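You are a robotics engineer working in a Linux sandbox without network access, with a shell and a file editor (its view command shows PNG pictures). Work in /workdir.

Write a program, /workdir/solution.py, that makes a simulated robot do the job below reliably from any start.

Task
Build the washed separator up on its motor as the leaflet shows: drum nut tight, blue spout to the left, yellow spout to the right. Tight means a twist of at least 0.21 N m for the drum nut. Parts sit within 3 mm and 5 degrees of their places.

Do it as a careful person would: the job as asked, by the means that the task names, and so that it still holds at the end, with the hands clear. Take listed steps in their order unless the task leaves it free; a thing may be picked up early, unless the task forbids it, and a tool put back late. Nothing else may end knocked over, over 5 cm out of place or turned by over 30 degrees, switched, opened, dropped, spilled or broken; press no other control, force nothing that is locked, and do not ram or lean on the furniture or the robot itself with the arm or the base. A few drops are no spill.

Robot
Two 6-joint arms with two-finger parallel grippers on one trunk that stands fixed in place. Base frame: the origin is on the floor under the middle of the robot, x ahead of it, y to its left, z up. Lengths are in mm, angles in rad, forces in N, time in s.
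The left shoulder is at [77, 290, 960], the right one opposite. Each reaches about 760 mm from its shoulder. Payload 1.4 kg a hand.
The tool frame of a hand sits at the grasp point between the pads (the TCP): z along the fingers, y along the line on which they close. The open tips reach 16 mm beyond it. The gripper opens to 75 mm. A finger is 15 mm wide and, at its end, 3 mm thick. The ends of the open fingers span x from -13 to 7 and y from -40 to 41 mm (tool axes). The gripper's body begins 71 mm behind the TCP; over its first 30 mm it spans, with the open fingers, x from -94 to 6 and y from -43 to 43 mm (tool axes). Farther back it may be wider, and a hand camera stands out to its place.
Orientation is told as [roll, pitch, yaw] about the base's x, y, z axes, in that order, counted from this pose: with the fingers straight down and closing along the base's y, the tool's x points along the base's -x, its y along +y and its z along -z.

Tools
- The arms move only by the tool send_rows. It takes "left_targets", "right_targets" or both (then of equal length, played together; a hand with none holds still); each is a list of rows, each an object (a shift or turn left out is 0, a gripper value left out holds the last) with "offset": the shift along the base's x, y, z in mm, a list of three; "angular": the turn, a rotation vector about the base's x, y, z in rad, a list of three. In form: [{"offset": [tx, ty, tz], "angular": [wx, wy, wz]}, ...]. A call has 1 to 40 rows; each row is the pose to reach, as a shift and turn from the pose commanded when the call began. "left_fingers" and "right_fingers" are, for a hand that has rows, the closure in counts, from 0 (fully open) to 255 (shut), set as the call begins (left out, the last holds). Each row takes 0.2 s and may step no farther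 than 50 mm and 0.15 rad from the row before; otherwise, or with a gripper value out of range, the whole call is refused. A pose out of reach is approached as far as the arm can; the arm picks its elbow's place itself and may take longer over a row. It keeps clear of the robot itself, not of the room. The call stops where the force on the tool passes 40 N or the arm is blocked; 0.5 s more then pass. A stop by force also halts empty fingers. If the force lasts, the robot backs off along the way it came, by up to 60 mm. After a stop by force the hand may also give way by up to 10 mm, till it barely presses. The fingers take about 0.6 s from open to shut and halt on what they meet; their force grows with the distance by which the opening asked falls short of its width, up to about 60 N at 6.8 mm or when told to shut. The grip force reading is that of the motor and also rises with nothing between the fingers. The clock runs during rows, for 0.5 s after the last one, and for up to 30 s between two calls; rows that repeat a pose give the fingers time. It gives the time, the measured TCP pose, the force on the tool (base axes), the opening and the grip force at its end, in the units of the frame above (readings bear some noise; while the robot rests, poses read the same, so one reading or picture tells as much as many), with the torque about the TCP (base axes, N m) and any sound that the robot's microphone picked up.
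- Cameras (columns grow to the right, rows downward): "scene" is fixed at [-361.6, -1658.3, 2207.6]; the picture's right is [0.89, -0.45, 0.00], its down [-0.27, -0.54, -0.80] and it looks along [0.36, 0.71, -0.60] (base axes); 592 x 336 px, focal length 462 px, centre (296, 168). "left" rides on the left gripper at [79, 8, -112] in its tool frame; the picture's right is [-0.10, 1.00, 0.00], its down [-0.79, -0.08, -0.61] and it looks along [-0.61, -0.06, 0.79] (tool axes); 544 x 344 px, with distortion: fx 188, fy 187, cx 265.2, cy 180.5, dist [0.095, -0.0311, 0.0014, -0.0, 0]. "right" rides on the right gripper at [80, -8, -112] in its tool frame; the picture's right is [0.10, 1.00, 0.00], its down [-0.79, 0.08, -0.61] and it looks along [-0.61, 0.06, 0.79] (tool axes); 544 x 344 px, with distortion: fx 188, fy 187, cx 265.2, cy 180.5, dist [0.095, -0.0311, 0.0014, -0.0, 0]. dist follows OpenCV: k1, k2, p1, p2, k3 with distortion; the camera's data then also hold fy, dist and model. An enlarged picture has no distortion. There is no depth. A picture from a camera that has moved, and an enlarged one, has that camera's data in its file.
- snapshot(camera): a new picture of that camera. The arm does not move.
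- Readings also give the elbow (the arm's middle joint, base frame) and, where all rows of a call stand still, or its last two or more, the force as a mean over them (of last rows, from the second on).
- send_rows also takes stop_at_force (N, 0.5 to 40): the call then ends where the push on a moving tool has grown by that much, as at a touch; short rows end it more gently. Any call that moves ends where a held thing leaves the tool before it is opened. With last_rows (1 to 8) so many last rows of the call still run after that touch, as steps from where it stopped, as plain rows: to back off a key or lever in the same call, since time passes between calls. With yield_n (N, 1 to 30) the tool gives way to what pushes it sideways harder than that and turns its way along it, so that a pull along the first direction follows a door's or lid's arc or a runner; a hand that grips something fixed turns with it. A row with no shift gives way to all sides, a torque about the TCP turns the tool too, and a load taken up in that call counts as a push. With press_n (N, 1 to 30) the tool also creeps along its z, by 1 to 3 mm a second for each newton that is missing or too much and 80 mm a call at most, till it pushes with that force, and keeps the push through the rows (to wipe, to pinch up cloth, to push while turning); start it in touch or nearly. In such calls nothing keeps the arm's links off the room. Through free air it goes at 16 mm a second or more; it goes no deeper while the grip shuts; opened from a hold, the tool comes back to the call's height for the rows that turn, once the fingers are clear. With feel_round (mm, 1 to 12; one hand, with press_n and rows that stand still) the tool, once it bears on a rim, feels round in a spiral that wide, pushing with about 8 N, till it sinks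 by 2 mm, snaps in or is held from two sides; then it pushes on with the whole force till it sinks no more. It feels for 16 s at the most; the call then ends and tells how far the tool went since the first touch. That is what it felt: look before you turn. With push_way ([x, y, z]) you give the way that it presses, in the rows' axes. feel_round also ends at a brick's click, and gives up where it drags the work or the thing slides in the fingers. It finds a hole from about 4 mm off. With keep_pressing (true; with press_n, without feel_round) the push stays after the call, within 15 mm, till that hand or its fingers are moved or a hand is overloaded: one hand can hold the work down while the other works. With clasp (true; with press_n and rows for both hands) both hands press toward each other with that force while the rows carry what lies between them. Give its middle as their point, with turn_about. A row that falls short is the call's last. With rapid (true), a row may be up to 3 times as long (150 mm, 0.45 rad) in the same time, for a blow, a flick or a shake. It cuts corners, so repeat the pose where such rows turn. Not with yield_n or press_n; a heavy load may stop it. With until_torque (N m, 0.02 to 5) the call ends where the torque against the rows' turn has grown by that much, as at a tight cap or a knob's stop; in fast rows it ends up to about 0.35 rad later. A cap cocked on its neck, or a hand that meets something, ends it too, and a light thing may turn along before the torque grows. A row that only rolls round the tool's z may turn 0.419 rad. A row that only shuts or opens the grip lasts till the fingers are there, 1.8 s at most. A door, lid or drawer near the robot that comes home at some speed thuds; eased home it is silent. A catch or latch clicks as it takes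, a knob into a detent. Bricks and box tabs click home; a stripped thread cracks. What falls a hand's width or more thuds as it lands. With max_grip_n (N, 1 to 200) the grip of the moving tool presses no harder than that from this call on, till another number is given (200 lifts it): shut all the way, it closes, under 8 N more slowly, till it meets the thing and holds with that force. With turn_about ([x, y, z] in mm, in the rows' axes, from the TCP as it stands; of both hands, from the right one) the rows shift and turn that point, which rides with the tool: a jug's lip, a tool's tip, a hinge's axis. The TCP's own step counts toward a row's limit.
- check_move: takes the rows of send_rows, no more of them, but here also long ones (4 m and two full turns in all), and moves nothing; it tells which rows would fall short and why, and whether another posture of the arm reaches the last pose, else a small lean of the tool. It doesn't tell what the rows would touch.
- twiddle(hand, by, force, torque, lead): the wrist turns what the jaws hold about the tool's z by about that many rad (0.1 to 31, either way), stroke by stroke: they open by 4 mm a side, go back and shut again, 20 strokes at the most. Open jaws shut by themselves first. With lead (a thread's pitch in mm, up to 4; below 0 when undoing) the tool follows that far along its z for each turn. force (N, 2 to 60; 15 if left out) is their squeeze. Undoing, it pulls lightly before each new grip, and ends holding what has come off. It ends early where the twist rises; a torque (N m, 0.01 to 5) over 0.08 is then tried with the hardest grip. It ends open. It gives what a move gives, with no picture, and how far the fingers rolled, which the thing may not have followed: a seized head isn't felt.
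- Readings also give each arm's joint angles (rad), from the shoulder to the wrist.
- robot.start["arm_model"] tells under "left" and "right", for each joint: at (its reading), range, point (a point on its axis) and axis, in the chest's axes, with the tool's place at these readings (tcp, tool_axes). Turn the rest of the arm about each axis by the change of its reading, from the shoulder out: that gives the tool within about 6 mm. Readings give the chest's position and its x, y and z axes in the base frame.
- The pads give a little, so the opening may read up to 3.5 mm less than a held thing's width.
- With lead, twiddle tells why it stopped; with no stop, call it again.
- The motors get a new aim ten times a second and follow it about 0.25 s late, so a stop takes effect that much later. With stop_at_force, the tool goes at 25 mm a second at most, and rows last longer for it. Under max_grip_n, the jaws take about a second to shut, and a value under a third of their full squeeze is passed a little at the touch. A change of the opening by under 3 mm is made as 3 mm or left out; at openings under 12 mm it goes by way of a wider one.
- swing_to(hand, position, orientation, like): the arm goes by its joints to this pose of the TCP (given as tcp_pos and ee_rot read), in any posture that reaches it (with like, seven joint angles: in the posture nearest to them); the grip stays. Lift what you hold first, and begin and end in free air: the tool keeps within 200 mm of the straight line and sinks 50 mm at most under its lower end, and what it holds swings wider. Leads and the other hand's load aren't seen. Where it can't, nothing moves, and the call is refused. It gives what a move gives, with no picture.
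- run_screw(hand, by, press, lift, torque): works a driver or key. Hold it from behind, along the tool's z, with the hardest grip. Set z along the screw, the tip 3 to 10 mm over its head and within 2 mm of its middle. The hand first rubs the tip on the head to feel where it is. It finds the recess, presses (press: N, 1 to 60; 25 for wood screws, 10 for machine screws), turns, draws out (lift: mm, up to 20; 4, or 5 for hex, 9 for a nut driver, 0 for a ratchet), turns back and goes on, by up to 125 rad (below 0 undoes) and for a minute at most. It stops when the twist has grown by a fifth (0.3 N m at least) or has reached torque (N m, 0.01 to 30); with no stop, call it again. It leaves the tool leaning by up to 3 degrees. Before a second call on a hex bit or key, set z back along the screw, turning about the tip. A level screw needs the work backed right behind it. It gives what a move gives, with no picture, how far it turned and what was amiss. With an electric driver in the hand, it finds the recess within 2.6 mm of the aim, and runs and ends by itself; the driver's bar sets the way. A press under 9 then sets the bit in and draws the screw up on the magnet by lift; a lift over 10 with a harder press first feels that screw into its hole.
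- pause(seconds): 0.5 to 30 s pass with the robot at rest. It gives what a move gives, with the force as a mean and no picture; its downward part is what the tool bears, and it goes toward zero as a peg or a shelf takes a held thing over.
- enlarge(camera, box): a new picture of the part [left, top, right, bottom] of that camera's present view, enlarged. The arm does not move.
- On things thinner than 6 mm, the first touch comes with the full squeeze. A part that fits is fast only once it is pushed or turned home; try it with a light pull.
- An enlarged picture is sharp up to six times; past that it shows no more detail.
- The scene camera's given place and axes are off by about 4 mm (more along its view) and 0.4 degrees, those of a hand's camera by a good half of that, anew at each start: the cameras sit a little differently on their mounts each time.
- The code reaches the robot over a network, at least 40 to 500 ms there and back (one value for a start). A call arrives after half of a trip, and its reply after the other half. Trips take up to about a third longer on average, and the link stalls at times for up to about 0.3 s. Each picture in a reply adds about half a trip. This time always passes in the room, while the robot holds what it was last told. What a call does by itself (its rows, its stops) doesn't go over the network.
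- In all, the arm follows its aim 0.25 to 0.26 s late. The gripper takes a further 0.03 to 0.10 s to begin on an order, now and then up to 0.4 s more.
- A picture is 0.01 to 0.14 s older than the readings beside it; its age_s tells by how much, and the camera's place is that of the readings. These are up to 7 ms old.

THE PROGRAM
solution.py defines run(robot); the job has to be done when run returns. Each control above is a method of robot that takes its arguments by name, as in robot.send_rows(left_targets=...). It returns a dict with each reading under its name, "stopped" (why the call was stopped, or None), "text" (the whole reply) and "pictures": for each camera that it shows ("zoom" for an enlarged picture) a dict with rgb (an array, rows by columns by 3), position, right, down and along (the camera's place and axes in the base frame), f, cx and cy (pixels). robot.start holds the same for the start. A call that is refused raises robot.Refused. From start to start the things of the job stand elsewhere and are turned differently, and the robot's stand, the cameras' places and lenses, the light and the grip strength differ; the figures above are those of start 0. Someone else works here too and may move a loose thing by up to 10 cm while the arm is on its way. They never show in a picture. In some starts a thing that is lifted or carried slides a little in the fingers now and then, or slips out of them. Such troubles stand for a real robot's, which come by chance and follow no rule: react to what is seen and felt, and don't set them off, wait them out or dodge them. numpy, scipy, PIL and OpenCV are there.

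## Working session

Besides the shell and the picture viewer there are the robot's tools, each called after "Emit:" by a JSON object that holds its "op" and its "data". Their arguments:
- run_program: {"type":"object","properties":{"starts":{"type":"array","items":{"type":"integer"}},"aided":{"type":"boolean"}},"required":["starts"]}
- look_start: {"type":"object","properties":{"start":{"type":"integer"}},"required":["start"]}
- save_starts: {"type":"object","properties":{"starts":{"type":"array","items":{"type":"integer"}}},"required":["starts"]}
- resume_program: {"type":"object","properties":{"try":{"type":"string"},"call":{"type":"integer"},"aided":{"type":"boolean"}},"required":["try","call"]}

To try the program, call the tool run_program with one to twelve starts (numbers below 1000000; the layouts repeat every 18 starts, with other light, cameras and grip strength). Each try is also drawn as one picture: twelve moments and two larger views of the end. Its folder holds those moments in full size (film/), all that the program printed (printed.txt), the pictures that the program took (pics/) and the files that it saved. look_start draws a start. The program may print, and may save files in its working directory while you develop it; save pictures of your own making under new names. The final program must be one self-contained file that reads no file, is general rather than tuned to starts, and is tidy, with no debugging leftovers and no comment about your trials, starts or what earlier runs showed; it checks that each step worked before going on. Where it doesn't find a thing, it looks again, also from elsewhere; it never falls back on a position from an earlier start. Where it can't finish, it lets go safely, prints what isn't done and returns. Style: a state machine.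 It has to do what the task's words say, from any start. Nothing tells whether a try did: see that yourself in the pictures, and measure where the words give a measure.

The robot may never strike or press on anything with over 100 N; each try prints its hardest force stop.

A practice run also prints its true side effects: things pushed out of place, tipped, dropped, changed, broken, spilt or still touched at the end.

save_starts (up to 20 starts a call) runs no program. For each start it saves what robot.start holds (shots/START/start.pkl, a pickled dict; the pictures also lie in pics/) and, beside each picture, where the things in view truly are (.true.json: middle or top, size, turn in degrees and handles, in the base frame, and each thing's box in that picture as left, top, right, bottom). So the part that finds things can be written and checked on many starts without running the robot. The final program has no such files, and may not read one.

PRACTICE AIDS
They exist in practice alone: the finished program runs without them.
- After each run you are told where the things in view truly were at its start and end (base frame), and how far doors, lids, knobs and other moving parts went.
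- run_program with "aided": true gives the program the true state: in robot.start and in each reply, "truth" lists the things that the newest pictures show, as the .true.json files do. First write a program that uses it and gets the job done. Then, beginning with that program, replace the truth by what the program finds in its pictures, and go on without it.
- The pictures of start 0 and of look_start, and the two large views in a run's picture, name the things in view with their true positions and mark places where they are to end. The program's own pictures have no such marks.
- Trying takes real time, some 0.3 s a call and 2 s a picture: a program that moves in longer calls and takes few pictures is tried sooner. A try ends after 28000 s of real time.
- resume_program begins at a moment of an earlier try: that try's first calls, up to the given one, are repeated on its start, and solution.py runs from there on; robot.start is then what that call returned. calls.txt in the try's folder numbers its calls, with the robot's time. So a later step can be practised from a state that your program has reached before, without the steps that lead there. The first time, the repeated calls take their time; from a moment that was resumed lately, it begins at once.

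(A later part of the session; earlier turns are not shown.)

```bash
cd /workdir; ls; wc -l src/*.py; cat src/a_geo.py src/b_vis.py
```

```text
__pycache__
al.py
bias.py
body.pkl
body.py
cal1.py
cal2.py
cal3.py
dev.py
dev_solution.py
ed.py
f1.py
f2.py
fl.py
fl2.py
geom.py
gm.py
h1.py
kin.py
lg.sh
lib.py
m1.py
m2.py
m3.py
meas.py
mont.py
nut.sh
o1.py
p1.py
p2.py
p3.py
p4.py
pics
q1.py
resume.json
rs.py
runs
se.py
shots
solution.py
src
st.py
start0
t1.py
t2.py
t3.py
t4.py
t5.py
t6.py
t7.py
t8.py
t9.py
v
vis.py
   159 src/a_geo.py
   380 src/b_vis.py
   149 src/ba_parts.py
   119 src/c_cal.py
   228 src/d_arm.py
   323 src/e_plan.py
   251 src/f_find.py
   420 src/g_job.py
  2029 total
import cv2
import numpy as np
from scipy.sparse.csgraph import dijkstra
from scipy.spatial import Delaunay
from scipy.spatial.distance import cdist
from scipy.spatial.transform import Rotation

# Lengths are in mm and angles in rad. A hand's attitude is the identity with the fingers straight
# down and the camera on the robot's side; "hand axes" are the base axes carried along with it.
HANDS = ('left', 'right')
UP = np.array([0., 0., 1.])
FLAT = np.array([1., 1., 0.])
LEVEL = np.eye(3)
DEG = np.pi / 180


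class Trouble(Exception):
    """A step did not work."""


def norm(v):
    return np.linalg.norm(v, axis=-1)


def unit(v):
    return v / (norm(v)[..., None] + 1e-12)


def wrap(angle):
    return (angle + np.pi) % (2 * np.pi) - np.pi


def bearing(v):
    return np.arctan2(v[..., 1], v[..., 0])


def about(axis, angle):
    """Rotation matrices about the x, y or z axis (0, 1, 2)."""
    angle = np.asarray(angle, float)
    i, j = (axis + 1) % 3, (axis + 2) % 3
    m = np.zeros(angle.shape + (3, 3))
    m[..., axis, axis] = 1
    m[..., i, i] = m[..., j, j] = np.cos(angle)
    m[..., j, i] = np.sin(angle)
    m[..., i, j] = -m[..., j, i]
    return m


def turn(vector):
    vector = np.asarray(vector, float)
    return Rotation.from_rotvec(vector.reshape(-1, 3)).as_matrix().reshape(vector.shape + (3,))


def turn_vector(matrix):
    return Rotation.from_matrix(matrix).as_rotvec()


def swing(a, b):
    """The shortest rotation from direction a to direction b."""
    axis = np.cross(a, b)
    return turn(unit(axis) * np.arctan2(norm(axis), np.dot(a, b)))


def apply(matrix, v):
    return (matrix @ np.asarray(v, float)[..., None])[..., 0]


def inverse(matrix):
    return np.swapaxes(matrix, -1, -2)


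def attitude(yaw, pitch):
    """Fingers leaning by pitch from straight down toward the bearing yaw, jaws level."""
    return about(2, yaw) @ about(1, -np.asarray(pitch, float))


def lean(rot):
    return np.arccos(np.clip(rot[2, 2], -1, 1))


# ---------------------------------------------------------------- the arms' kinematics

UPPER_ARM = np.array([0., 0., 264.])
FOREARM = np.array([245., 0., 60.])
SHOULDER = np.array([20., 0., 0.])
WRIST = np.array([0., 0., -74.])
TOOL = np.array([-44., 0., -166.3])
JOINT_LOW = np.array([-2.0, -1.0, 0.55, -1.53, -1.53, -2.05])
JOINT_HIGH = np.array([2.0, 2.05, 2.75, 1.53, 1.53, 2.05])
LINK_MASS = (1.24, 0.85, 0.46, 0.35, 0.8)


def chain(q):
    """TCP, attitude, joint points and joint axes, from the foot of the arm."""
    q = np.moveaxis(q, -1, 0)
    plane = about(2, q[0])
    shoulder = apply(plane, SHOULDER)
    elbow = shoulder + apply(plane @ about(1, q[1]), UPPER_ARM)
    cuff = elbow + apply(plane @ about(1, q[1] + q[2] - np.pi / 2), FOREARM)
    pitched = plane @ about(1, q[1] + q[2] + q[3] - np.pi)
    wrist = cuff + apply(pitched, WRIST)
    rot = pitched @ about(0, q[4]) @ about(2, q[5])
    side = plane[..., 1]
    return (wrist + apply(rot, TOOL), rot, [0 * shoulder, shoulder, elbow, cuff, wrist, wrist],
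            [plane[..., 2], side, side, side, pitched[..., 0], rot[..., 2]])


def joints_for(pos, rot):
    """The elbow-up joint angles for a pose; a pose out of reach gives a stretched elbow."""
    wrist = pos - apply(rot, TOOL)
    yaw = bearing(wrist)
    back = about(2, -yaw)
    m = back @ rot
    pitch = np.arctan2(m[..., 0, 2], m[..., 2, 2])
    cuff = apply(back, wrist) - apply(about(1, pitch), WRIST) - SHOULDER
    a, b = norm(UPPER_ARM), norm(FOREARM)
    bend = np.arccos(np.clip((norm(cuff) ** 2 - a * a - b * b) / (2 * a * b), -1, 1))
    lift = np.arctan2(cuff[..., 0], cuff[..., 2]) - np.arctan2(b * np.sin(bend), a + b * np.cos(bend))
    elbow = bend + np.arctan2(FOREARM[2], FOREARM[0])
    return np.stack([yaw, lift, elbow, pitch + np.pi - lift - elbow,
                     -np.arcsin(np.clip(m[..., 1, 2], -1, 1)),
                     np.arctan2(m[..., 1, 0], m[..., 1, 1])], -1)


def joint_room(q):
    return np.minimum(q - JOINT_LOW, JOINT_HIGH - q).min(-1)


def gravity_torques(q):
    _, rot, p, axes = chain(q)
    centres = [(p[1] + p[2]) / 2, (p[2] + p[3]) / 2, 0.4 * p[3] + 0.6 * p[4] + 30 * axes[4], p[4],
               p[4] + apply(rot, [-8, 0, -70])]
    torques = np.zeros(q.shape)
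    for j in range(1, 6):
        arm = sum(m * (c - p[j]) for m, c in zip(LINK_MASS[j - 1:], centres[j - 1:]))
        torques[..., j] = 9.81e-3 * (arm[..., 0] * axes[j][..., 1] - arm[..., 1] * axes[j][..., 0])
    return torques


# How a real arm departs from its readings. Each error has a usual value and a spread.
ZERO, GIVE, FOOT_TILT, FOOT_SHIFT, CAMERA_SHIFT, CAMERA_TURN = (
    slice(0, 6), slice(6, 12), slice(12, 15), slice(15, 18), slice(18, 21), slice(21, 24))
USUAL = np.r_[np.zeros(6), np.array([0, .04, 0, .45, .7, 0]) * DEG, np.zeros(12)]
SPREAD = np.r_[np.array([.6, 1, 1.2, 3.5, 1.5, 2.5, 0, .03, .08, .3, .4, 0, .5, .9, 0]) * DEG,
               12, 3, 2.5, 1.4, 1.4, 1.4, np.full(3, .2 * DEG)]
PLAY_BY_MOTION = np.array([.1, 0, 0, 0, .03, .03]) * DEG
PLAY_BY_WEIGHT = np.array([0, 0, 0, .06, .06, .06]) * DEG


def joint_errors(errors, torques, slack):
    return (errors[..., ZERO] + errors[..., GIVE] * torques
            + PLAY_BY_WEIGHT * np.tanh(torques / 0.03) - PLAY_BY_MOTION * slack)


def true_pose(errors, q, torques, slack):
    """Where the hand really is, from the nominal foot, at the read joint angles q."""
    pos, rot, _, _ = chain(q + joint_errors(errors, torques, slack))
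    tilt = turn(errors[..., FOOT_TILT])
    return apply(tilt, pos) + errors[..., FOOT_SHIFT], tilt @ rot


# ---------------------------------------------------------------- round parts and how they look

# Hue and its tolerance in degrees, then the ranges of saturation and of brightness.
COLOURS = {'red': (3, 11, 0.6, 1, 0.1, 1), 'orange': (23, 12, 0.52, 1, 0.2, 1), 'yellow': (45, 14, 0.56, 1, 0.15, 1),
           'green': (128, 25, 0.45, 1, 0.08, 1), 'blue': (215, 18, 0.48, 1, 0.07, 1),
           'brass': (38, 16, 0.3, 0.9, 0.18, 1), 'pale': (0, 180, 0, 0.42, 0.25, 1), 'black': (0, 180, 0, 1, 0, 0.24)}


class Shape:
    """A solid of revolution standing on z = 0.

    profile: its (r, z) outline. rims: circles that show as edges, (r, z, side, weight), where
    side 1 means brighter inside the circle and -1 outside; a fifth number is the radius of a bead
    along the circle, whose outer (or, below 0, inner) contour shows. flanks: (r, z, r, z, weight) cones
    whose contour shows. patches: (r, z) circles that have the part's colour. rough: how far its
    true edges stray from these.
    """
    CELL = 0.25
    BORDER = 45

    def __init__(self, profile, colour=None, rims=(), flanks=(), patches=(), rough=0.2):
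        self.colour, self.rough = colour, rough
        self.profile = np.array(profile, float)
        self.rims = np.array([(*rim, 0)[:5] for rim in rims], float)
        self.flanks = np.array(flanks, float).reshape(-1, 5)
        self.patches = np.array(patches, float).reshape(-1, 2)
        self.radius, self.top = self.profile.max(0)
        self.bottom = self.profile[:, 1].min()
        self.corner = np.array([0, self.bottom - self.BORDER])
        size = (np.array([self.radius, self.top]) + self.BORDER - self.corner) / self.CELL
        air = np.ones(size[::-1].astype(int), np.uint8)
        cv2.fillPoly(air, [np.rint((self.profile - self.corner) / self.CELL).astype(np.int32)], 0)
        self.distances = cv2.distanceTransform(air, cv2.DIST_L2, 5) * self.CELL

    def distance(self, points):
        """How far the points are from the solid: 0 inside it."""
        row = np.rint((points[..., 2] - self.corner[1]) / self.CELL).astype(int)
        col = np.rint(np.hypot(points[..., 0], points[..., 1]) / self.CELL).astype(int)
        rows, cols = self.distances.shape
        i, j = np.clip(row, 0, rows - 1), np.minimum(col, cols - 1)
        return self.distances[i, j] + self.CELL * np.maximum(abs(row - i), col - j)

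    def hides(self, points, eye):
        """Which points this solid hides from the eye (both in its own frame)."""
        ray = unit(eye - points)
        a = norm(ray[:, :2]) ** 2 + 1e-9
        b = (points[:, :2] * ray[:, :2]).sum(1)
        root = np.sqrt(np.maximum(b * b - a * (norm(points[:, :2]) ** 2 - self.radius ** 2), 0))
        rise = np.where(abs(ray[:, 2]) < 1e-6, 1e-6, ray[:, 2])
        slab = (np.array([[self.bottom], [self.top]]) - points[:, 2]) / rise
        near = np.maximum(np.maximum((-b - root) / a, slab.min(0)), 1.5)
        far = np.minimum(np.minimum((root - b) / a, slab.max(0)), norm(eye - points))
        hidden = np.zeros(len(points), bool)
        k = far > near
        if not k.any():
            return hidden
        depth = near[k, None] + (far - near)[k, None] * np.linspace(0, 1, 70)
        hidden[k] = (self.distance(points[k, None] + depth[..., None] * ray[k, None]) == 0).any(1)
        return hidden

    def edges(self, eye, gap):
        """Points of the edges that the eye sees: rows of point, tangent, side and weight."""
        rows = []
        for r, z, side, weight, bead in self.rims:
            a = np.linspace(0, 2 * np.pi, int(np.clip(2 * np.pi * r / gap, 12, 170)), endpoint=False)
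            c, s, one = np.cos(a), np.sin(a), np.ones(len(a))
            points, tangents = np.c_[r * c, r * s, z * one], np.c_[-s, c, 0 * one]
            points += bead * unit(np.cross(tangents, eye - points))
            rows.append(np.c_[points, tangents, side * one, weight * one])
        for r1, z1, r2, z2, weight in self.flanks:
            k = (r1 + (r2 - r1) * (eye[2] - z1) / (z2 - z1)) / (norm(eye[:2]) + 1e-6)
            for a in bearing(eye) + np.arccos(k) * np.array([1, -1]) if abs(k) < 0.9 else ():
                low, high = apply(about(2, a), [[r1, 0, z1], [r2, 0, z2]])
                t = np.linspace(0.1, 0.9, int(np.clip(norm(high - low) / gap, 2, 50)))[:, None]
                rows.append(np.c_[low + t * (high - low), unit(high - low) + 0 * t, 0 * t, weight + 0 * t])
        rows = np.vstack(rows)
        level = abs(rows[:, 5:6]) < 1e-6
        lifted = rows[:, :3] + np.where(level, 0, 0.6) * unit(rows[:, :3] * FLAT)
        return rows[~self.hides(lifted, eye)]

    def skin(self, eye):
        """Points of the coloured patches that the eye sees."""
        a = np.linspace(0, 2 * np.pi, 14, endpoint=False)
        points = np.vstack([np.c_[r * np.cos(a), r * np.sin(a), z + 0 * a] for r, z in self.patches])
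        return points[~self.hides(points, eye)]


class Body:
    """A shape at a place."""

    def __init__(self, shape, pos, rot=LEVEL):
        self.shape, self.pos, self.rot = shape, np.array(pos, float), rot

    def local(self, points):
        return (points - self.pos) @ self.rot

    def point(self, height):
        return self.pos + height * self.rot[:, 2]

    def hides(self, points, eye):
        return self.shape.hides(self.local(points), self.local(eye))


class Stack:
    """Upright bodies on one axis, as one shape that stands where the first does."""

    def __init__(self, bodies):
        self.bodies = [Body(body.shape, body.pos - bodies[0].pos) for body in bodies]
        self.colour, self.skin, self.rough = bodies[0].shape.colour, bodies[0].shape.skin, 0.6

    def edges(self, eye, gap):
        rows = []
        for body in self.bodies:
            own = body.shape.edges(body.local(eye), gap)
            own[:, :3] += body.pos
            for other in self.bodies:
                own = own if other is body else own[~other.hides(own[:, :3], eye)]
            rows.append(own)
        return np.vstack(rows)


def mirrored(points, gap):
    return [(np.array(points, float) + [0, gap / 2, 0]) * [1, side, 1] for side in (1, -1)]


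# Convex pieces of a finger (from its pad outward) and of the gripper's body, in hand axes.
FINGER_TIP = [(-7, 0, -16), (-7, 3, -16), (6, 0, -16), (6, 2, -16), (13.5, 0, -6), (26, 0, 12),
              (26, 3, 12), (-7, 6.5, 12), (-7, 0, 12)]
FINGER_ROOT = [(26, 0, 12), (26, 3, 12), (-7, 6.5, 12), (-7, 0, 12), (-7, 23.5, 47), (-7, 25, 68),
               (-7, 0, 68), (60, 0, 64), (60, 16, 64)]
PALM = [(x, y, z) for x in (-6, 70) for y in (-44, 44) for z in (64, 100)]
FINGER_POINT = np.array([-6., 1.7, -15.5])


class View:
    """A picture with its camera's place."""

    def __init__(self, picture, eye=None, axes=None):
        self.rgb = np.asarray(picture['rgb'])
        self.image = cv2.GaussianBlur(self.rgb.astype(np.float32), (0, 0), 0.7)
        self.size = np.array(self.rgb.shape[1::-1])
        self.focal = np.array([picture['f'], picture.get('fy', picture['f'])], float)
        self.centre = np.array([picture['cx'], picture['cy']]) - 0.5
        self.distortion = picture.get('dist')
        self.eye, self.axes = camera_place(picture) if eye is None else (eye, axes)
        self.hidden = np.zeros(self.rgb.shape[:2], np.uint8)
        self.hidden[[0, 1, -2, -1]] = self.hidden[:, [0, 1, -2, -1]] = 1
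        self.maps = {}

    def project(self, points):
        c = (points - self.eye) @ self.axes
        n = c[..., :2] / np.maximum(c[..., 2:], 1.0)
        if self.distortion is not None:
            k1, k2, p1, p2 = self.distortion[:4]
            x, y = n[..., 0], n[..., 1]
            r = np.minimum(x * x + y * y, 3.2)
            gain = 1 + k1 * r + k2 * r * r
            n = np.stack([x * gain + 2 * p1 * x * y + p2 * (r + 2 * x * x),
                          y * gain + p1 * (r + 2 * y * y) + 2 * p2 * x * y], -1)
        return n * self.focal + self.centre

    def pixel_size(self, point):
        return max((point - self.eye) @ self.axes[:, 2], 40.0) / self.focal[0]

    def at(self, image, pixels):
        """The image's values at the nearest pixels."""
        p = np.clip(pixels + 0.5, 0, self.size - 1).astype(int)
        return image[p[..., 1], p[..., 0]]

    def sees(self, points):
        return self.at(self.hidden, self.project(points)) == 0

    def hide(self, solids, margin):
        """Marks what the convex solids cover, with a margin in pixels."""
        mask = np.zeros_like(self.hidden)
        for points in solids:
            pixels = np.rint(np.clip(self.project(points), -4000, 4000)).astype(np.int32)
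            cv2.fillConvexPoly(mask, cv2.convexHull(pixels), 1)
        self.hidden |= cv2.dilate(mask, np.ones((2 * margin + 1,) * 2, np.uint8))

    def coloured(self, colour):
        if colour not in self.maps:
            hue, tolerance, *ranges = COLOURS[colour]
            h, s, v = cv2.split(cv2.cvtColor(self.image / 255, cv2.COLOR_RGB2HSV))
            self.maps[colour] = ((abs((h - hue + 180) % 360 - 180) <= tolerance) & (self.hidden == 0)
                                 & (s >= ranges[0]) & (s <= ranges[1]) & (v >= ranges[2]) & (v <= ranges[3]))
        return self.maps[colour]

    def colour_share(self, colour, points):
        """The share of the shown points (last axis) that have the colour."""
        pixels = self.project(points)
        shown = (self.at(self.hidden, pixels) == 0).sum(-1)
        return self.at(self.coloured(colour), pixels).sum(-1) / np.maximum(shown, 0.4 * points.shape[-2] + 0.1)

    def edge_share(self, points, tangents, weights, blur):
        """How well lines through the points (last axis) lie on the picture's edges, 0 to 1."""
        pixels = self.project(points)
        angle = 2 * bearing(self.project(points + 0.1 * tangents) - pixels)
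        field = self.at(self.edge_map(blur), pixels)
        shown = (self.at(self.hidden, pixels) == 0) @ weights
        return (-(field[..., 0] * np.cos(angle) + field[..., 1] * np.sin(angle)) @ weights
                / np.maximum(shown, 0.6 * weights.sum() + 1e-6))

    def edge_map(self, blur):
        """Edge strength times the cosine and sine of twice the edge's angle."""
        if blur not in self.maps:
            gx, gy = (cv2.Sobel(self.image, cv2.CV_32F, *d) / 4 for d in ((1, 0), (0, 1)))
            xx, xy, yy = (gx * gx).sum(2), (gx * gy).sum(2), (gy * gy).sum(2)
            strength = np.sqrt(xx + yy) / (self.image.mean(2) + 30)
            gain = strength / (strength + 0.25) / (xx + yy + 1e-3) * (self.hidden == 0)
            self.maps[blur] = cv2.GaussianBlur(np.dstack([(xx - yy) * gain, 2 * xy * gain]), (0, 0), blur)
        return self.maps[blur]

    def nearest_edges(self, pixels, normals, sides, spread):
        """How far along each normal the likeliest edge lies, and how clear it is (0 to 1)."""
        t = np.arange(-int(2.5 * spread) - 2, int(2.5 * spread) + 2.1, 0.5)
        line = pixels[:, None] + t[:, None] * normals[:, None]
        along = 1.5 * normals[:, None, ::-1] * [1, -1]
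        colours = sum(cv2.remap(self.image, (line + k * along).astype(np.float32), None, cv2.INTER_LINEAR,
                                borderMode=cv2.BORDER_REPLICATE) for k in (-1, 0, 1)) / 3
        step = colours[:, 4:] - colours[:, :-4]
        size = norm(step)
        contrast = (size / (colours[:, 2:-2].mean(2) + 30))[:, 1:-1]
        trust = np.where(step.sum(2)[:, 1:-1] * sides[:, None] > 0, 0.3, 1.0)
        peak = (size[:, 1:-1] >= size[:, :-2]) & (size[:, 1:-1] > size[:, 2:]) & (contrast > 0.06)
        merit = peak * trust * contrast / (contrast + 0.25) * np.exp(-0.5 * (t[3:-3] / spread) ** 2)
        n, k = np.arange(len(pixels)), merit.argmax(1)
        a, b, c = size[n, k], size[n, k + 1], size[n, k + 2]
        offset = t[k + 3] + 0.25 * (a - c) / np.minimum(a - 2 * b + c, -1e-6)
        return offset, peak[n, k] * trust[n, k] * contrast[n, k] / (contrast[n, k] + 0.12)


def camera_place(picture):
    axes = np.array([picture['right'], picture['down'], picture['along']], float).T
    return np.array(picture['position'], float), Rotation.from_matrix(axes).as_matrix()


def visible_edges(view, body, others, gap):
    """The body's edge rows (own frame) that no other body hides, a gap of pixels apart."""
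    rows = body.shape.edges(body.local(view.eye), gap * view.pixel_size(body.pos))
    for other in others:
        rows = rows[~other.hides(body.pos + rows[:, :3] @ body.rot.T, view.eye)]
    return rows


def pixels_and_normals(view, body, rows):
    points = body.pos + rows[:, :3] @ body.rot.T
    pixels = view.project(points)
    tangents = unit(view.project(points + 0.1 * rows[:, 3:6] @ body.rot.T) - pixels)
    return points, pixels, tangents[:, ::-1] * [-1, 1]


class Fit(Body):
    """A body drawn onto the edges of a picture, starting from a guess.

    leeway: how far the guess may be off, in x, y, z and in lean. support and colour: the shares
    of its edges and of its skin that the picture bears out.
    The measurement and its covariance are those of the picture alone.
    """

    def __init__(self, view, guess, leeway, others=(), spread=4.0, shift=(0, 0, 0)):
        super().__init__(guess.shape, guess.pos + shift, guess.rot)
        prior = np.diag(1 / np.r_[leeway, leeway[3]] ** 2)
        moved = np.r_[shift, 0., 0.]
        self.support = self.count = self.colour = 0.0
        self.measured, self.covariance = guess, np.diag([1e4, 1e4, 1e4, 1, 1])
        blur = max(1.0, self.shape.rough / view.pixel_size(self.pos))
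        for k, width in enumerate(np.geomspace(max(spread, blur), blur, 7)):
            if k % 3 == 0:
                rows = visible_edges(view, self, others, 4)
            points, pixels, normals = pixels_and_normals(view, self, rows)
            weight = rows[:, 7] * (view.at(view.hidden, pixels) == 0)
            if weight.sum() < 8:
                return
            outward = view.project(points + 0.1 * unit(rows[:, :3] * FLAT) @ self.rot.T) - pixels
            offset, clear = view.nearest_edges(
                pixels, normals, rows[:, 6] * np.sign((outward * normals).sum(1)), width)
            motions = [*np.eye(3), *(np.cross(axis, points - self.pos) for axis in np.eye(3)[:2])]
            slope = np.stack([((view.project(points + 1e-3 * m) - pixels) * normals).sum(1) / 1e-3
                              for m in motions], 1)
            step = np.zeros(5)
            for _ in range(4):
                pull = weight * clear / (1 + ((offset - slope @ step) / (0.6 * width)) ** 2) / width ** 2
                information = slope.T @ (slope * pull[:, None])
                step = np.linalg.solve(information + prior, slope.T @ (pull * offset) - prior @ moved)
            moved += step
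            self.pos, self.rot = self.pos + step[:3], turn(np.r_[step[3:], 0]) @ self.rot
        miss = offset - slope @ step
        self.count = weight.sum()
        self.support = (weight * (clear > 0.25) * (abs(miss) < blur)).sum() / self.count
        skin = self.pos + self.shape.skin(self.local(view.eye)) @ self.rot.T
        for other in others:
            skin = skin[~other.hides(skin, view.eye)]
        self.colour = view.colour_share(self.shape.colour, skin)
        self.covariance = np.linalg.inv(information + np.diag(1 / np.array([40, 40, 40, .2, .2]) ** 2))
        free = self.covariance @ (slope.T @ (pull * miss))
        self.measured = Body(self.shape, self.pos + free[:3], turn(np.r_[free[3:], 0]) @ self.rot)


def grid(reach, step):
    """Shifts that fill the box of the given half sides."""
    axes = [np.arange(-int(r / s), int(r / s) + 1) * s for r, s in zip(reach, np.broadcast_to(step, 3))]
    return np.stack(np.meshgrid(*axes), -1).reshape(-1, 3)


def peaks(places, scores, apart, count):
    """The indices of the best places that lie apart from each other."""
    chosen, scores = [], scores.copy()
    while len(chosen) < count and np.isfinite(scores).any():
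        chosen.append(scores.argmax())
        scores[norm(places - places[chosen[-1]]) < apart] = -np.inf
    return chosen


def match(view, guess, leeway, others=()):
    """Seeks the body round the guess and fits it; the best of a few beginnings wins."""
    leeway = np.array(leeway, float)
    pixel = view.pixel_size(guess.pos)
    along = unit(guess.pos - view.eye)
    across = unit(np.cross(along, view.axes[:, 1]))
    frame = np.array([across, np.cross(along, across)])
    reach = 2.5 * norm(frame * leeway[:3])
    step = max(1.5 * pixel, reach.max() / 14)
    shifts = grid([*reach, 0], step)[:, :2] @ frame
    slack = 1 / norm(along / leeway[:3])
    shifts -= np.outer((shifts / leeway[:3] ** 2) @ along * slack ** 2, along)
    depths = grid([0, 0, 2.5 * slack], 0.035 * norm(guess.pos - view.eye))[:, 2]
    shifts = (shifts + depths[:, None, None] * along).reshape(-1, 3)
    rows = visible_edges(view, guess, others, 4)
    rows = rows[::len(rows) // 140 + 1]
    scores = view.edge_share(guess.pos + shifts[:, None] + rows[:, :3] @ guess.rot.T, rows[:, 3:6] @ guess.rot.T,
                             rows[:, 7], round(step / pixel / 2 + 0.5))
    scores *= np.exp(-0.03 * norm(shifts / leeway[:3]) ** 2)
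    fits = [Fit(view, guess, leeway, others, max(3.0, 1.2 * step / pixel), shifts[k])
            for k in peaks(shifts, scores, 2.5 * step, 4) if scores[k] >= 0.65 * scores.max()]
    return max(fits or [Fit(view, guess, leeway, others)], key=lambda fit: fit.support)


def match_held(view, guess, pivot):
    """Fits a part in the hand. Where it has slid in the pads or swung about them, it is sought
    among random moves, which are drawn ever closer round the best so far."""
    fits = [match(view, guess, (2.5, 2.5, 2.5, 0.06))]
    if fits[0].support < 0.8:
        rows = visible_edges(view, guess, (), 4)
        rows = rows[::len(rows) // 100 + 1]
        points, tangents = guess.pos - pivot + rows[:, :3] @ guess.rot.T, rows[:, 3:6] @ guess.rot.T
        spread, moves, random = np.repeat([5, 0.1], 3), np.zeros((1, 6)), np.random.default_rng(0)
        for scale, count in ((1, 40), (0.4, 20), (0.16, 6)):
            moves = (moves[:, None] + scale * spread * random.normal(size=(len(moves), 6000 // len(moves), 6))).reshape(-1, 6)
            turns = inverse(turn(moves[:, 3:]))
            blur = round(2 * scale / view.pixel_size(guess.pos) + 0.7)
            scores = view.edge_share(pivot + moves[:, None, :3] + points @ turns, tangents @ turns, rows[:, 7], blur)
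            moves = moves[peaks(moves / spread, scores * np.exp(-0.015 * norm(moves / spread) ** 2), 0.8, count)]
        fits += [Fit(view, Body(guess.shape, pivot + move[:3] + turn(move[3:]) @ (guess.pos - pivot),
                                turn(move[3:]) @ guess.rot), (3, 3, 3, 0.06), (), 5) for move in moves]
    fit = max(fits, key=lambda fit: fit.support + 0.08 * (fit is fits[0]))
    fit.rot = swing(guess.rot[:, 2], fit.rot[:, 2]) @ guess.rot
    return fit


def seek(view, shape, places, count):
    """The likeliest of the places for an upright body of this shape, each with its score."""
    places = places[view.sees(places + shape.top / 2 * UP)]
    ray = view.eye - places
    bands = np.rint(np.arctan2(ray[:, 2], norm(ray * FLAT)) / 0.2)
    scores = np.zeros(len(places))
    for band in np.unique(bands):
        k = np.flatnonzero(bands == band)
        distance = np.median(norm(ray[k]))
        eye = distance * np.array([np.cos(0.2 * band), 0, np.sin(0.2 * band)])
        facing = inverse(about(2, bearing(ray[k])))
        share = view.colour_share(shape.colour, places[k, None] + shape.skin(eye) @ facing)
        k, facing, share = k[share > 0.4], facing[share > 0.4], share[share > 0.4]
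        rows = shape.edges(eye, 3 * distance / view.focal[0])
        rows = rows[::len(rows) // 90 + 1]
        scores[k] = share * view.edge_share(places[k, None] + rows[:, :3] @ facing, rows[:, 3:6] @ facing,
                                            rows[:, 7], 1)
    return [(scores[k], places[k]) for k in peaks(places, scores, 0.9 * shape.radius, count) if scores[k] > 0.06]
```

```bash
cd /workdir; cat src/ba_parts.py src/c_cal.py
```

```text
# ---------------------------------------------------------------- the separator's parts

class Grip:
    """How a part is held: the pads' point `pad` (x, z in hand axes) meets it at this height, on its axis
    or, with an offset, on its wall, which may flare. The jaws come with a gap on each side."""

    def __init__(self, height, width, gap, force, pad=(0, -9), offset=0.0, flare=0.0):
        self.height, self.width, self.force, self.offset, self.flare = height, width, force, offset, flare
        self.opening = width + 2 * gap
        self.pad = np.array([pad[0], 0., pad[1]])

    def attitude(self, yaw, pitch, side):
        return about(2, yaw) @ about(0, -side * self.flare) @ attitude(0, pitch)

    def hand_place(self, foot, rot, side):
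        """The TCP for a hand with this attitude on an upright part with its foot there."""
        return foot + self.height * UP + side * self.offset * unit(rot[..., 1] * FLAT) - apply(rot, self.pad)


class Tube:
    """A spout's tube, which lies along its ring's x axis and is to point this way from the motor's front."""

    def __init__(self, heading, root_height, tip_height):
        self.heading = heading
        self.spheres = np.linspace([64, 0, root_height, 11.5], [128, 0, tip_height, 9.5], 7)
        self.line = np.linspace(self.spheres[1, :3], self.spheres[-1, :3], 20)

    def turn_in(self, view, ring, others, reach=np.pi):
        """Where the view shows it to point, as a turn from the ring's x axis, or None if it is not seen."""
        angles, radii = np.arange(-reach, reach, 0.25 * DEG), self.line[:, 0]
        points = ring.pos + self.line @ inverse(about(2, angles)) @ ring.rot.T
        pixels = view.project(points)
        shown = view.at(view.hidden, pixels) == 0
        for other in (ring, *others):
            shown &= ~other.hides(points.reshape(-1, 3), view.eye).reshape(shown.shape)
        hits = view.at(view.coloured(ring.shape.colour), pixels) & shown
        middle = np.convolve(np.tile(hits.sum(1), 3), np.ones(31), 'same')[len(angles):2 * len(angles)].argmax()
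        near = abs(wrap(angles - angles[middle])) < 0.25
        offsets = wrap(angles[near] - angles[middle])[:, None]
        width = hits[near].sum(0) * 0.25 * DEG * radii
        whole = (width > 12) & (width < 45) & (shown[near] | (abs(offsets) > 15 / radii)).all(0)
        if whole.sum() < 3:
            return None
        return angles[middle] + np.median((offsets * hits[near]).sum(0)[whole] / hits[near].sum(0)[whole])


class Kind:
    """A sort of part. Heights are those of its foot over the table: rest where it is laid out,
    clear where it passes over what takes it, mouth where it begins to engage, seat when home.
    It is let go `drop` over its seat, and lifted by `lift` to get it free. play: how far it can lie off
    the middle of the ring that bears it. weight (N): given where it makes the arm sag."""

    def __init__(self, name, shape, grip, rest, clear, mouth, seat, drop=0.0, lift=25.0, tube=None, play=0.0, weight=0.0):
        self.name, self.shape, self.grip, self.tube, self.play, self.weight = name, shape, grip, tube, play, weight
        self.rest, self.clear, self.mouth, self.seat, self.drop, self.lift = rest, clear, mouth, seat, drop, lift

    def depth(self):
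        """How far the fingertips go down beside it."""
        return self.shape.top - self.grip.height + 9


def spout_shape(colour, top):
    return Shape([(40, 0), (51, 0), (51, 6), (58, 6), (58, top), (51.9, top), (51.9, 7.4), (41, 7.4), (41, 15), (40, 15)],
                 colour, [(58, top, 0, 1), (51.87, top, 0, 1), (58, 6, 0, .6)], [(58, 6, 58, top, .5)],
                 [(55, top), (58, top / 2 + 3), (51.8, top - 8)])


MOTOR = Kind('motor', Shape(
    [(0, 0), (76, 0), (76, 8.7), (67, 8.7), (58, 86), (58, 106), (51.9, 106), (51.9, 86), (13.7, 86), (13.7, 87.5),
     (5, 87.5), (5, 98), (3.7, 100), (0, 100)], 'pale',
    [(58, 106, 0, 1), (51.89, 106, 0, 1), (13.68, 87.57, 0, 1), (76.1, 0.7, 0, .5), (51.9, 85.9, 0, .3)],
    [(58, 88, 58, 106, 1)], [(55, 106), (35, 86), (58, 95), (71, 8.7)]), None, rest=0, clear=0, mouth=0, seat=0)
BASE = Kind('drum base', Shape(
    [(0, 0), (35, 0), (35, 17.5), (29.65, 17.5), (29.65, 19), (26.5, 19), (14.5, 32), (14.5, 33.7), (9, 33.7), (9, 81),
     (7.4, 83), (5.9, 83), (5.9, 45), (0, 45)], 'pale',
    [(35, 17.5, 1, 1), (29.65, 17.5, 0, .3), (14.48, 33.7, 0, .7), (5.86, 83, -1, 1.5), (7.44, 83, 0, .7)],
    [(9, 34, 9, 80, 1)], [(32.3, 17.5), (21, 25), (11.8, 33.7)]),
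    Grip(60, 18, 10, 60), rest=0, clear=116, mouth=100, seat=87.5)
RING = Kind('rubber ring', Shape(
    [(31, 2), (32.5, 0.4), (34, 2), (32.5, 3.6)], 'black',
    [(32.35, 2, -1, 1, 2), (32.35, 2, 1, 1, -2)], patches=[(32.5, 4)]),
    Grip(2, 4, 5, 12, (-1.5, -12), 32.5), rest=20, clear=180, mouth=125, seat=105, drop=12)
DISC = Kind('cone disc', Shape(
    [(27.7, 0), (29, 0), (14.6, 16.35), (9.7, 16.35), (9.7, 15.4), (14.1, 15.4)], 'pale',
    [(29, 0, 0, 1), (14.6, 16.35, 0, .6), (9.7, 16.35, 0, 1)], [(29, 0, 14.6, 16.35, 1)], [(22, 8), (12, 16.35)]),
    Grip(0.3, 58, 6, 20, (-1.5, -12)), rest=20, clear=179, mouth=155, seat=107, drop=14, lift=32)
DIVIDER = Kind('dividing disc', Shape(
    [(27.7, 0), (29, 0), (14.6, 16.35), (13.5, 16.35), (13.5, 26.7), (9.65, 26.7), (9.65, 15.4), (14.1, 15.4)], 'red',
    [(29, 0, 0, 1), (13.47, 26.7, 0, 1), (9.62, 26.7, 0, 1), (13.47, 16.3, 0, .5)], [(29, 0, 14.6, 16.35, 1)],
    [(22, 8), (11.6, 26.7)]),
    Grip(25, 27, 8, 30, (-1, -11)), rest=20, clear=179, mouth=155, seat=125, drop=2, lift=32)
COVER = Kind('drum cover', Shape(
    [(31, 0), (34.5, 0), (34.5, 19.5), (17.5, 38.75), (17.5, 48), (9.7, 48), (9.7, 39), (14, 39), (31, 19)], 'pale',
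    [(34.5, 19.5, 1, 1), (17.5, 48, 1, 1), (9.7, 48, -1, 1), (17.5, 38.75, 0, .6)],
    [(34.5, 19.5, 17.5, 38.75, .7), (34.5, 1, 34.5, 19.5, .7), (17.5, 39, 17.5, 48, .7)], [(26, 29.2), (13.6, 48)]),
    Grip(47, 35, 8, 60, (-1, -11)), rest=0, clear=179, mouth=131.5, seat=109)
NUT = Kind('drum nut', Shape(
    [(9.2, 0), (16, 0), (16, 10), (15, 11), (9.2, 11)], 'brass',
    [(15.45, 11, 1, 1), (9.33, 11, -1, 1.5)], patches=[(12.2, 11)], rough=0.55),
    Grip(9, 32, 8, 60, (-1, -11)), rest=0, clear=178, mouth=170.5, seat=157, drop=9)
SKIM_SPOUT = Kind('blue spout', spout_shape('blue', 34), Grip(27, 6, 7, 60, offset=55),
                  rest=0, clear=180, mouth=105, seat=99, tube=Tube(np.pi / 2, 18.2, 12.4), play=1.2)
CREAM_SPOUT = Kind('yellow spout', spout_shape('yellow', 50), Grip(43, 6, 7, 60, offset=55),
                   rest=0, clear=180, mouth=133, seat=126.5, tube=Tube(-np.pi / 2, 24.7, 11.8), play=1.2)
CHAMBER = Kind('float chamber', Shape(
    [(0, 0), (51, 0), (51, 6), (58, 6), (58, 10.2), (29.5, 10.2), (29.5, 43), (26.8, 43), (26.8, 11), (0, 11)], 'pale',
    [(58, 10.2, 0, 1), (29.53, 43, 0, 1), (26.79, 43, 0, 1), (58, 6, 0, .5)], [(29.5, 11, 29.5, 43, .3)],
    [(50, 10.2), (38, 10.2), (28.2, 43)]),
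    Grip(30, 59, 8, 60), rest=0, clear=188, mouth=176.5, seat=170, play=1.2)
FLOAT = Kind('float', Shape(
    [(0, 0), (23.5, 0), (23.5, 9), (22, 10.6), (6, 10.6), (6, 21), (5, 22), (0, 22)], 'orange',
    [(23.5, 8.8, 0, 1), (23.5, 1.1, 0, 1), (6.05, 10.6, 0, .5), (5.7, 21.2, 0, .3)], patches=[(19, 10.6), (12, 10.6)]),
    Grip(20, 12, 6, 25, (-1, -11)), rest=0, clear=224, mouth=213, seat=181, drop=6, play=2.5)
BOWL = Kind('milk bowl', Shape(
    [(7.4, 0), (26, 0), (26, 7), (48, 9), (58, 15), (68, 28), (76, 40), (80.5, 50), (83.5, 77), (85.4, 78), (84.7, 80.4),
     (81.4, 78), (78, 50), (73.5, 40), (66, 29), (56, 17), (46, 12), (10.8, 12), (10.8, 22), (7.4, 22)], 'pale',
    [(84.7, 80.4, 0, .7), (85.5, 78, 1, .4), (81.4, 78, 0, 1), (7.4, 22, -1, 1.5), (10.8, 22, 0, .7)],
    patches=[(83, 79.5), (20, 12.5), (36, 12.5)]),
    Grip(68, 3, 10, 60, offset=79, flare=8 * DEG), rest=0, clear=226, mouth=213, seat=205, play=1.2, weight=1.9)
PLUG = Kind('milk plug', Shape(
    [(0, 0), (4.5, 0), (4.5, 76), (11, 76), (11, 89), (10, 90), (0, 90)], 'green',
    [(10.85, 89.5, 0, 1), (10.8, 76.2, 0, 1)], [(4.5, 30, 4.5, 76, 1), (11, 76, 11, 89, 1)],
    [(6, 90), (11, 83), (4.5, 50)]),
    Grip(85, 22, 8, 30), rest=5, clear=240, mouth=227, seat=210, drop=2, lift=34)
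HARDEST = 200
DRUM_GRIP = Grip(11, 69, 3, HARDEST, (-1, -10))
TURNING_GRIP = Grip(10.5, 32, 8, HARDEST, (-1, -11))
THREAD_LEAD = 1.5
DISC_PITCH = 3.0
LEAFLET = [BASE, RING] + 6 * [DISC] + [DIVIDER, COVER, NUT, SKIM_SPOUT, CREAM_SPOUT, CHAMBER, FLOAT, BOWL, PLUG]

# What the parts are laid out on, measured from their feet.
PEG = Shape([(0, -20), (58, -20), (58, -11), (13, -11), (9, 19.5), (0, 19.5)])
BOARD = Shape([(0, -20), (58, -20), (58, -11), (0, -11)])
STAND = Shape([(0, -5), (26, -5), (26, 19), (0, 19)])
BOARD_TOP = 9.0
SUPPORTS = {DISC: PEG, DIVIDER: PEG, RING: BOARD, PLUG: STAND}
RAILS = np.array([(x, y, -3, 3.5) for x in np.linspace(-36, 36, 13) for y in (-14, 14)])
LUG_EDGES = np.array([(x, side * y, 4, 0, 1, 0) for side in (1, -1) for x in (-10, 10) for y in np.linspace(80, 96, 9)])


def lug_scores(view, motor, angles):
    """How well the motor's two lugs show for each turn of the motor."""
    facing = inverse(about(2, angles))
    shown = ~motor.hides(motor.pos + LUG_EDGES[:, :3], view.eye)
    edges = LUG_EDGES[shown]
    return shown.mean() * view.edge_share(motor.pos + edges[:, :3] @ facing, edges[:, 3:] @ facing, np.ones(len(edges)), 1)


# ---------------------------------------------------------------- learning the arms' errors

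class Posture:
    """An arm's read joint angles, with the state of the play in its gears (-1 to 1)."""

    def __init__(self, q, slack=0):
        self.q, self.slack, self.torques = q, slack, gravity_torques(q)


class Calibration:
    """Finds each arm's errors from all that its camera has seen of upright things."""
    TABLE_GUESS = (730.0, 20.0)
    WORK_POSE = np.array([340., 0., -160.])

    def __init__(self, feet, mounts):
        self.feet, self.mounts = feet, mounts
        self.scaled = {hand: np.zeros(len(SPREAD)) for hand in HANDS}
        self.table = self.TABLE_GUESS[0]
        self.landmarks = []
        self.sightings = {hand: [] for hand in HANDS}
        self.tips = {hand: [] for hand in HANDS}
        self.home = Posture(joints_for(self.WORK_POSE, LEVEL))

    def errors(self, hand):
        return USUAL + SPREAD * self.scaled[hand]

    def mount(self, hand, errors=None):
        """The camera's place and axes in hand axes."""
        errors = self.errors(hand) if errors is None else errors
        eye, axes = self.mounts[hand]
        return eye + errors[..., CAMERA_SHIFT], axes @ turn(errors[..., CAMERA_TURN])

    def hand_pose(self, hand, posture, errors=None):
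        errors = self.errors(hand) if errors is None else errors
        pos, rot = true_pose(errors, posture.q, posture.torques, posture.slack)
        return pos + self.feet[hand], rot

    def camera_pose(self, hand, posture, errors=None):
        pos, rot = self.hand_pose(hand, posture, errors)
        eye, axes = self.mount(hand, errors)
        return pos + apply(rot, eye), rot @ axes

    def joints(self, hand, pos, rot, slack=0):
        """The joint readings at which the hand truly has this pose."""
        errors = self.errors(hand)
        back = turn(-errors[FOOT_TILT])
        q = joints_for(apply(back, pos - self.feet[hand] - errors[FOOT_SHIFT]), back @ rot)
        return q - joint_errors(errors, gravity_torques(q - errors[ZERO]), slack)

    def new_landmark(self, pos):
        self.landmarks.append(np.array(pos[:2]))
        return len(self.landmarks) - 1

    def add(self, hand, view, fit, landmark, height):
        """Takes in a fit of an upright thing that stands so high over the table."""
        ray = fit.pos - view.eye
        noise = fit.covariance + np.diag([.5, .5, .5, .2 * DEG, .2 * DEG]) ** 2
        noise[:3, :3] += np.outer(ray, ray) * 0.004 ** 2
        self.sightings[hand].append((
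            view.posture.q, view.posture.slack, view.axes, fit.measured.pos - view.eye,
            fit.measured.rot[:, 2], np.linalg.inv(np.linalg.cholesky(noise)), landmark, height))

    def place(self, landmark, height):
        return np.r_[self.landmarks[landmark], self.table + height]

    def misfits(self, hand, scaled, sightings, places):
        """Weighted misfits of the sightings for each row of scaled errors, and their slopes by place."""
        q, slack, axes_then, offset, axis, whiten = sightings
        eye, axes = self.camera_pose(hand, Posture(q, slack), (USUAL + SPREAD * scaled)[:, None])
        back = axes_then @ inverse(axes)
        miss = np.concatenate([apply(back, places - eye) - offset, np.cross(axis, back[..., 2])[..., :2]], -1)
        return apply(whiten, miss), whiten[..., :3] @ back[0]

    def side_misfits(self, hand, scaled):
        """Misfits of the fingertips' images, and of a TCP that is read nearly right at work."""
        errors = USUAL + SPREAD * scaled
        rows = [(self.hand_pose(hand, self.home, errors)[0] - self.feet[hand] - self.WORK_POSE) / 2.5]
        eye, axes = self.mount(hand, errors)
        for point, ray in self.tips[hand]:
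            seen = apply(inverse(axes), point - eye)
            rows.append((seen[:, :2] - ray * seen[:, 2:]) / 0.3)
        return np.hstack(rows)

    def solve(self, rounds=2):
        n = len(SPREAD)
        size = 2 * n + 1 + 2 * len(self.landmarks)
        for _ in range(rounds):
            normal = np.diag(np.r_[np.ones(2 * n), self.TABLE_GUESS[1] ** -2, np.full(size - 2 * n - 1, 1e-5)])
            pull = np.zeros(size)
            pull[2 * n] = (self.TABLE_GUESS[0] - self.table) / self.TABLE_GUESS[1] ** 2
            for k, hand in enumerate(HANDS):
                own = slice(k * n, (k + 1) * n)
                trial = self.scaled[hand] + 1e-3 * np.eye(n + 1, n, -1)
                side = self.side_misfits(hand, trial)
                slope = (side[1:] - side[0]) / 1e-3
                normal[own, own] += slope @ slope.T
                pull[own] -= slope @ side[0] + self.scaled[hand]
                if not self.sightings[hand]:
                    continue
                data = [np.array(column) for column in zip(*self.sightings[hand])]
                marks, heights = data[-2:]
                places = np.c_[np.array(self.landmarks)[marks], self.table + heights]
                miss, by_place = self.misfits(hand, trial, data[:-2], places)
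                slope = np.zeros((len(marks), 5, size))
                slope[..., own] = np.moveaxis(miss[1:] - miss[0], 0, -1) / 1e-3
                slope[..., 2 * n] = by_place[..., 2]
                for axis in (0, 1):
                    slope[np.arange(len(marks)), :, 2 * n + 1 + 2 * marks + axis] = by_place[..., axis]
                trust = np.repeat(1 / np.sqrt(1 + norm(miss[0]) ** 2 / 12), 5)
                slope = slope.reshape(-1, size)
                normal += slope.T @ (slope * trust[:, None])
                pull -= slope.T @ (trust * miss[0].ravel())
            step = np.linalg.solve(normal, pull)
            for k, hand in enumerate(HANDS):
                self.scaled[hand] = self.scaled[hand] + step[k * n:(k + 1) * n]
            self.table += step[2 * n]
            self.landmarks = [p + d for p, d in zip(self.landmarks, step[2 * n + 1:].reshape(-1, 2))]
```

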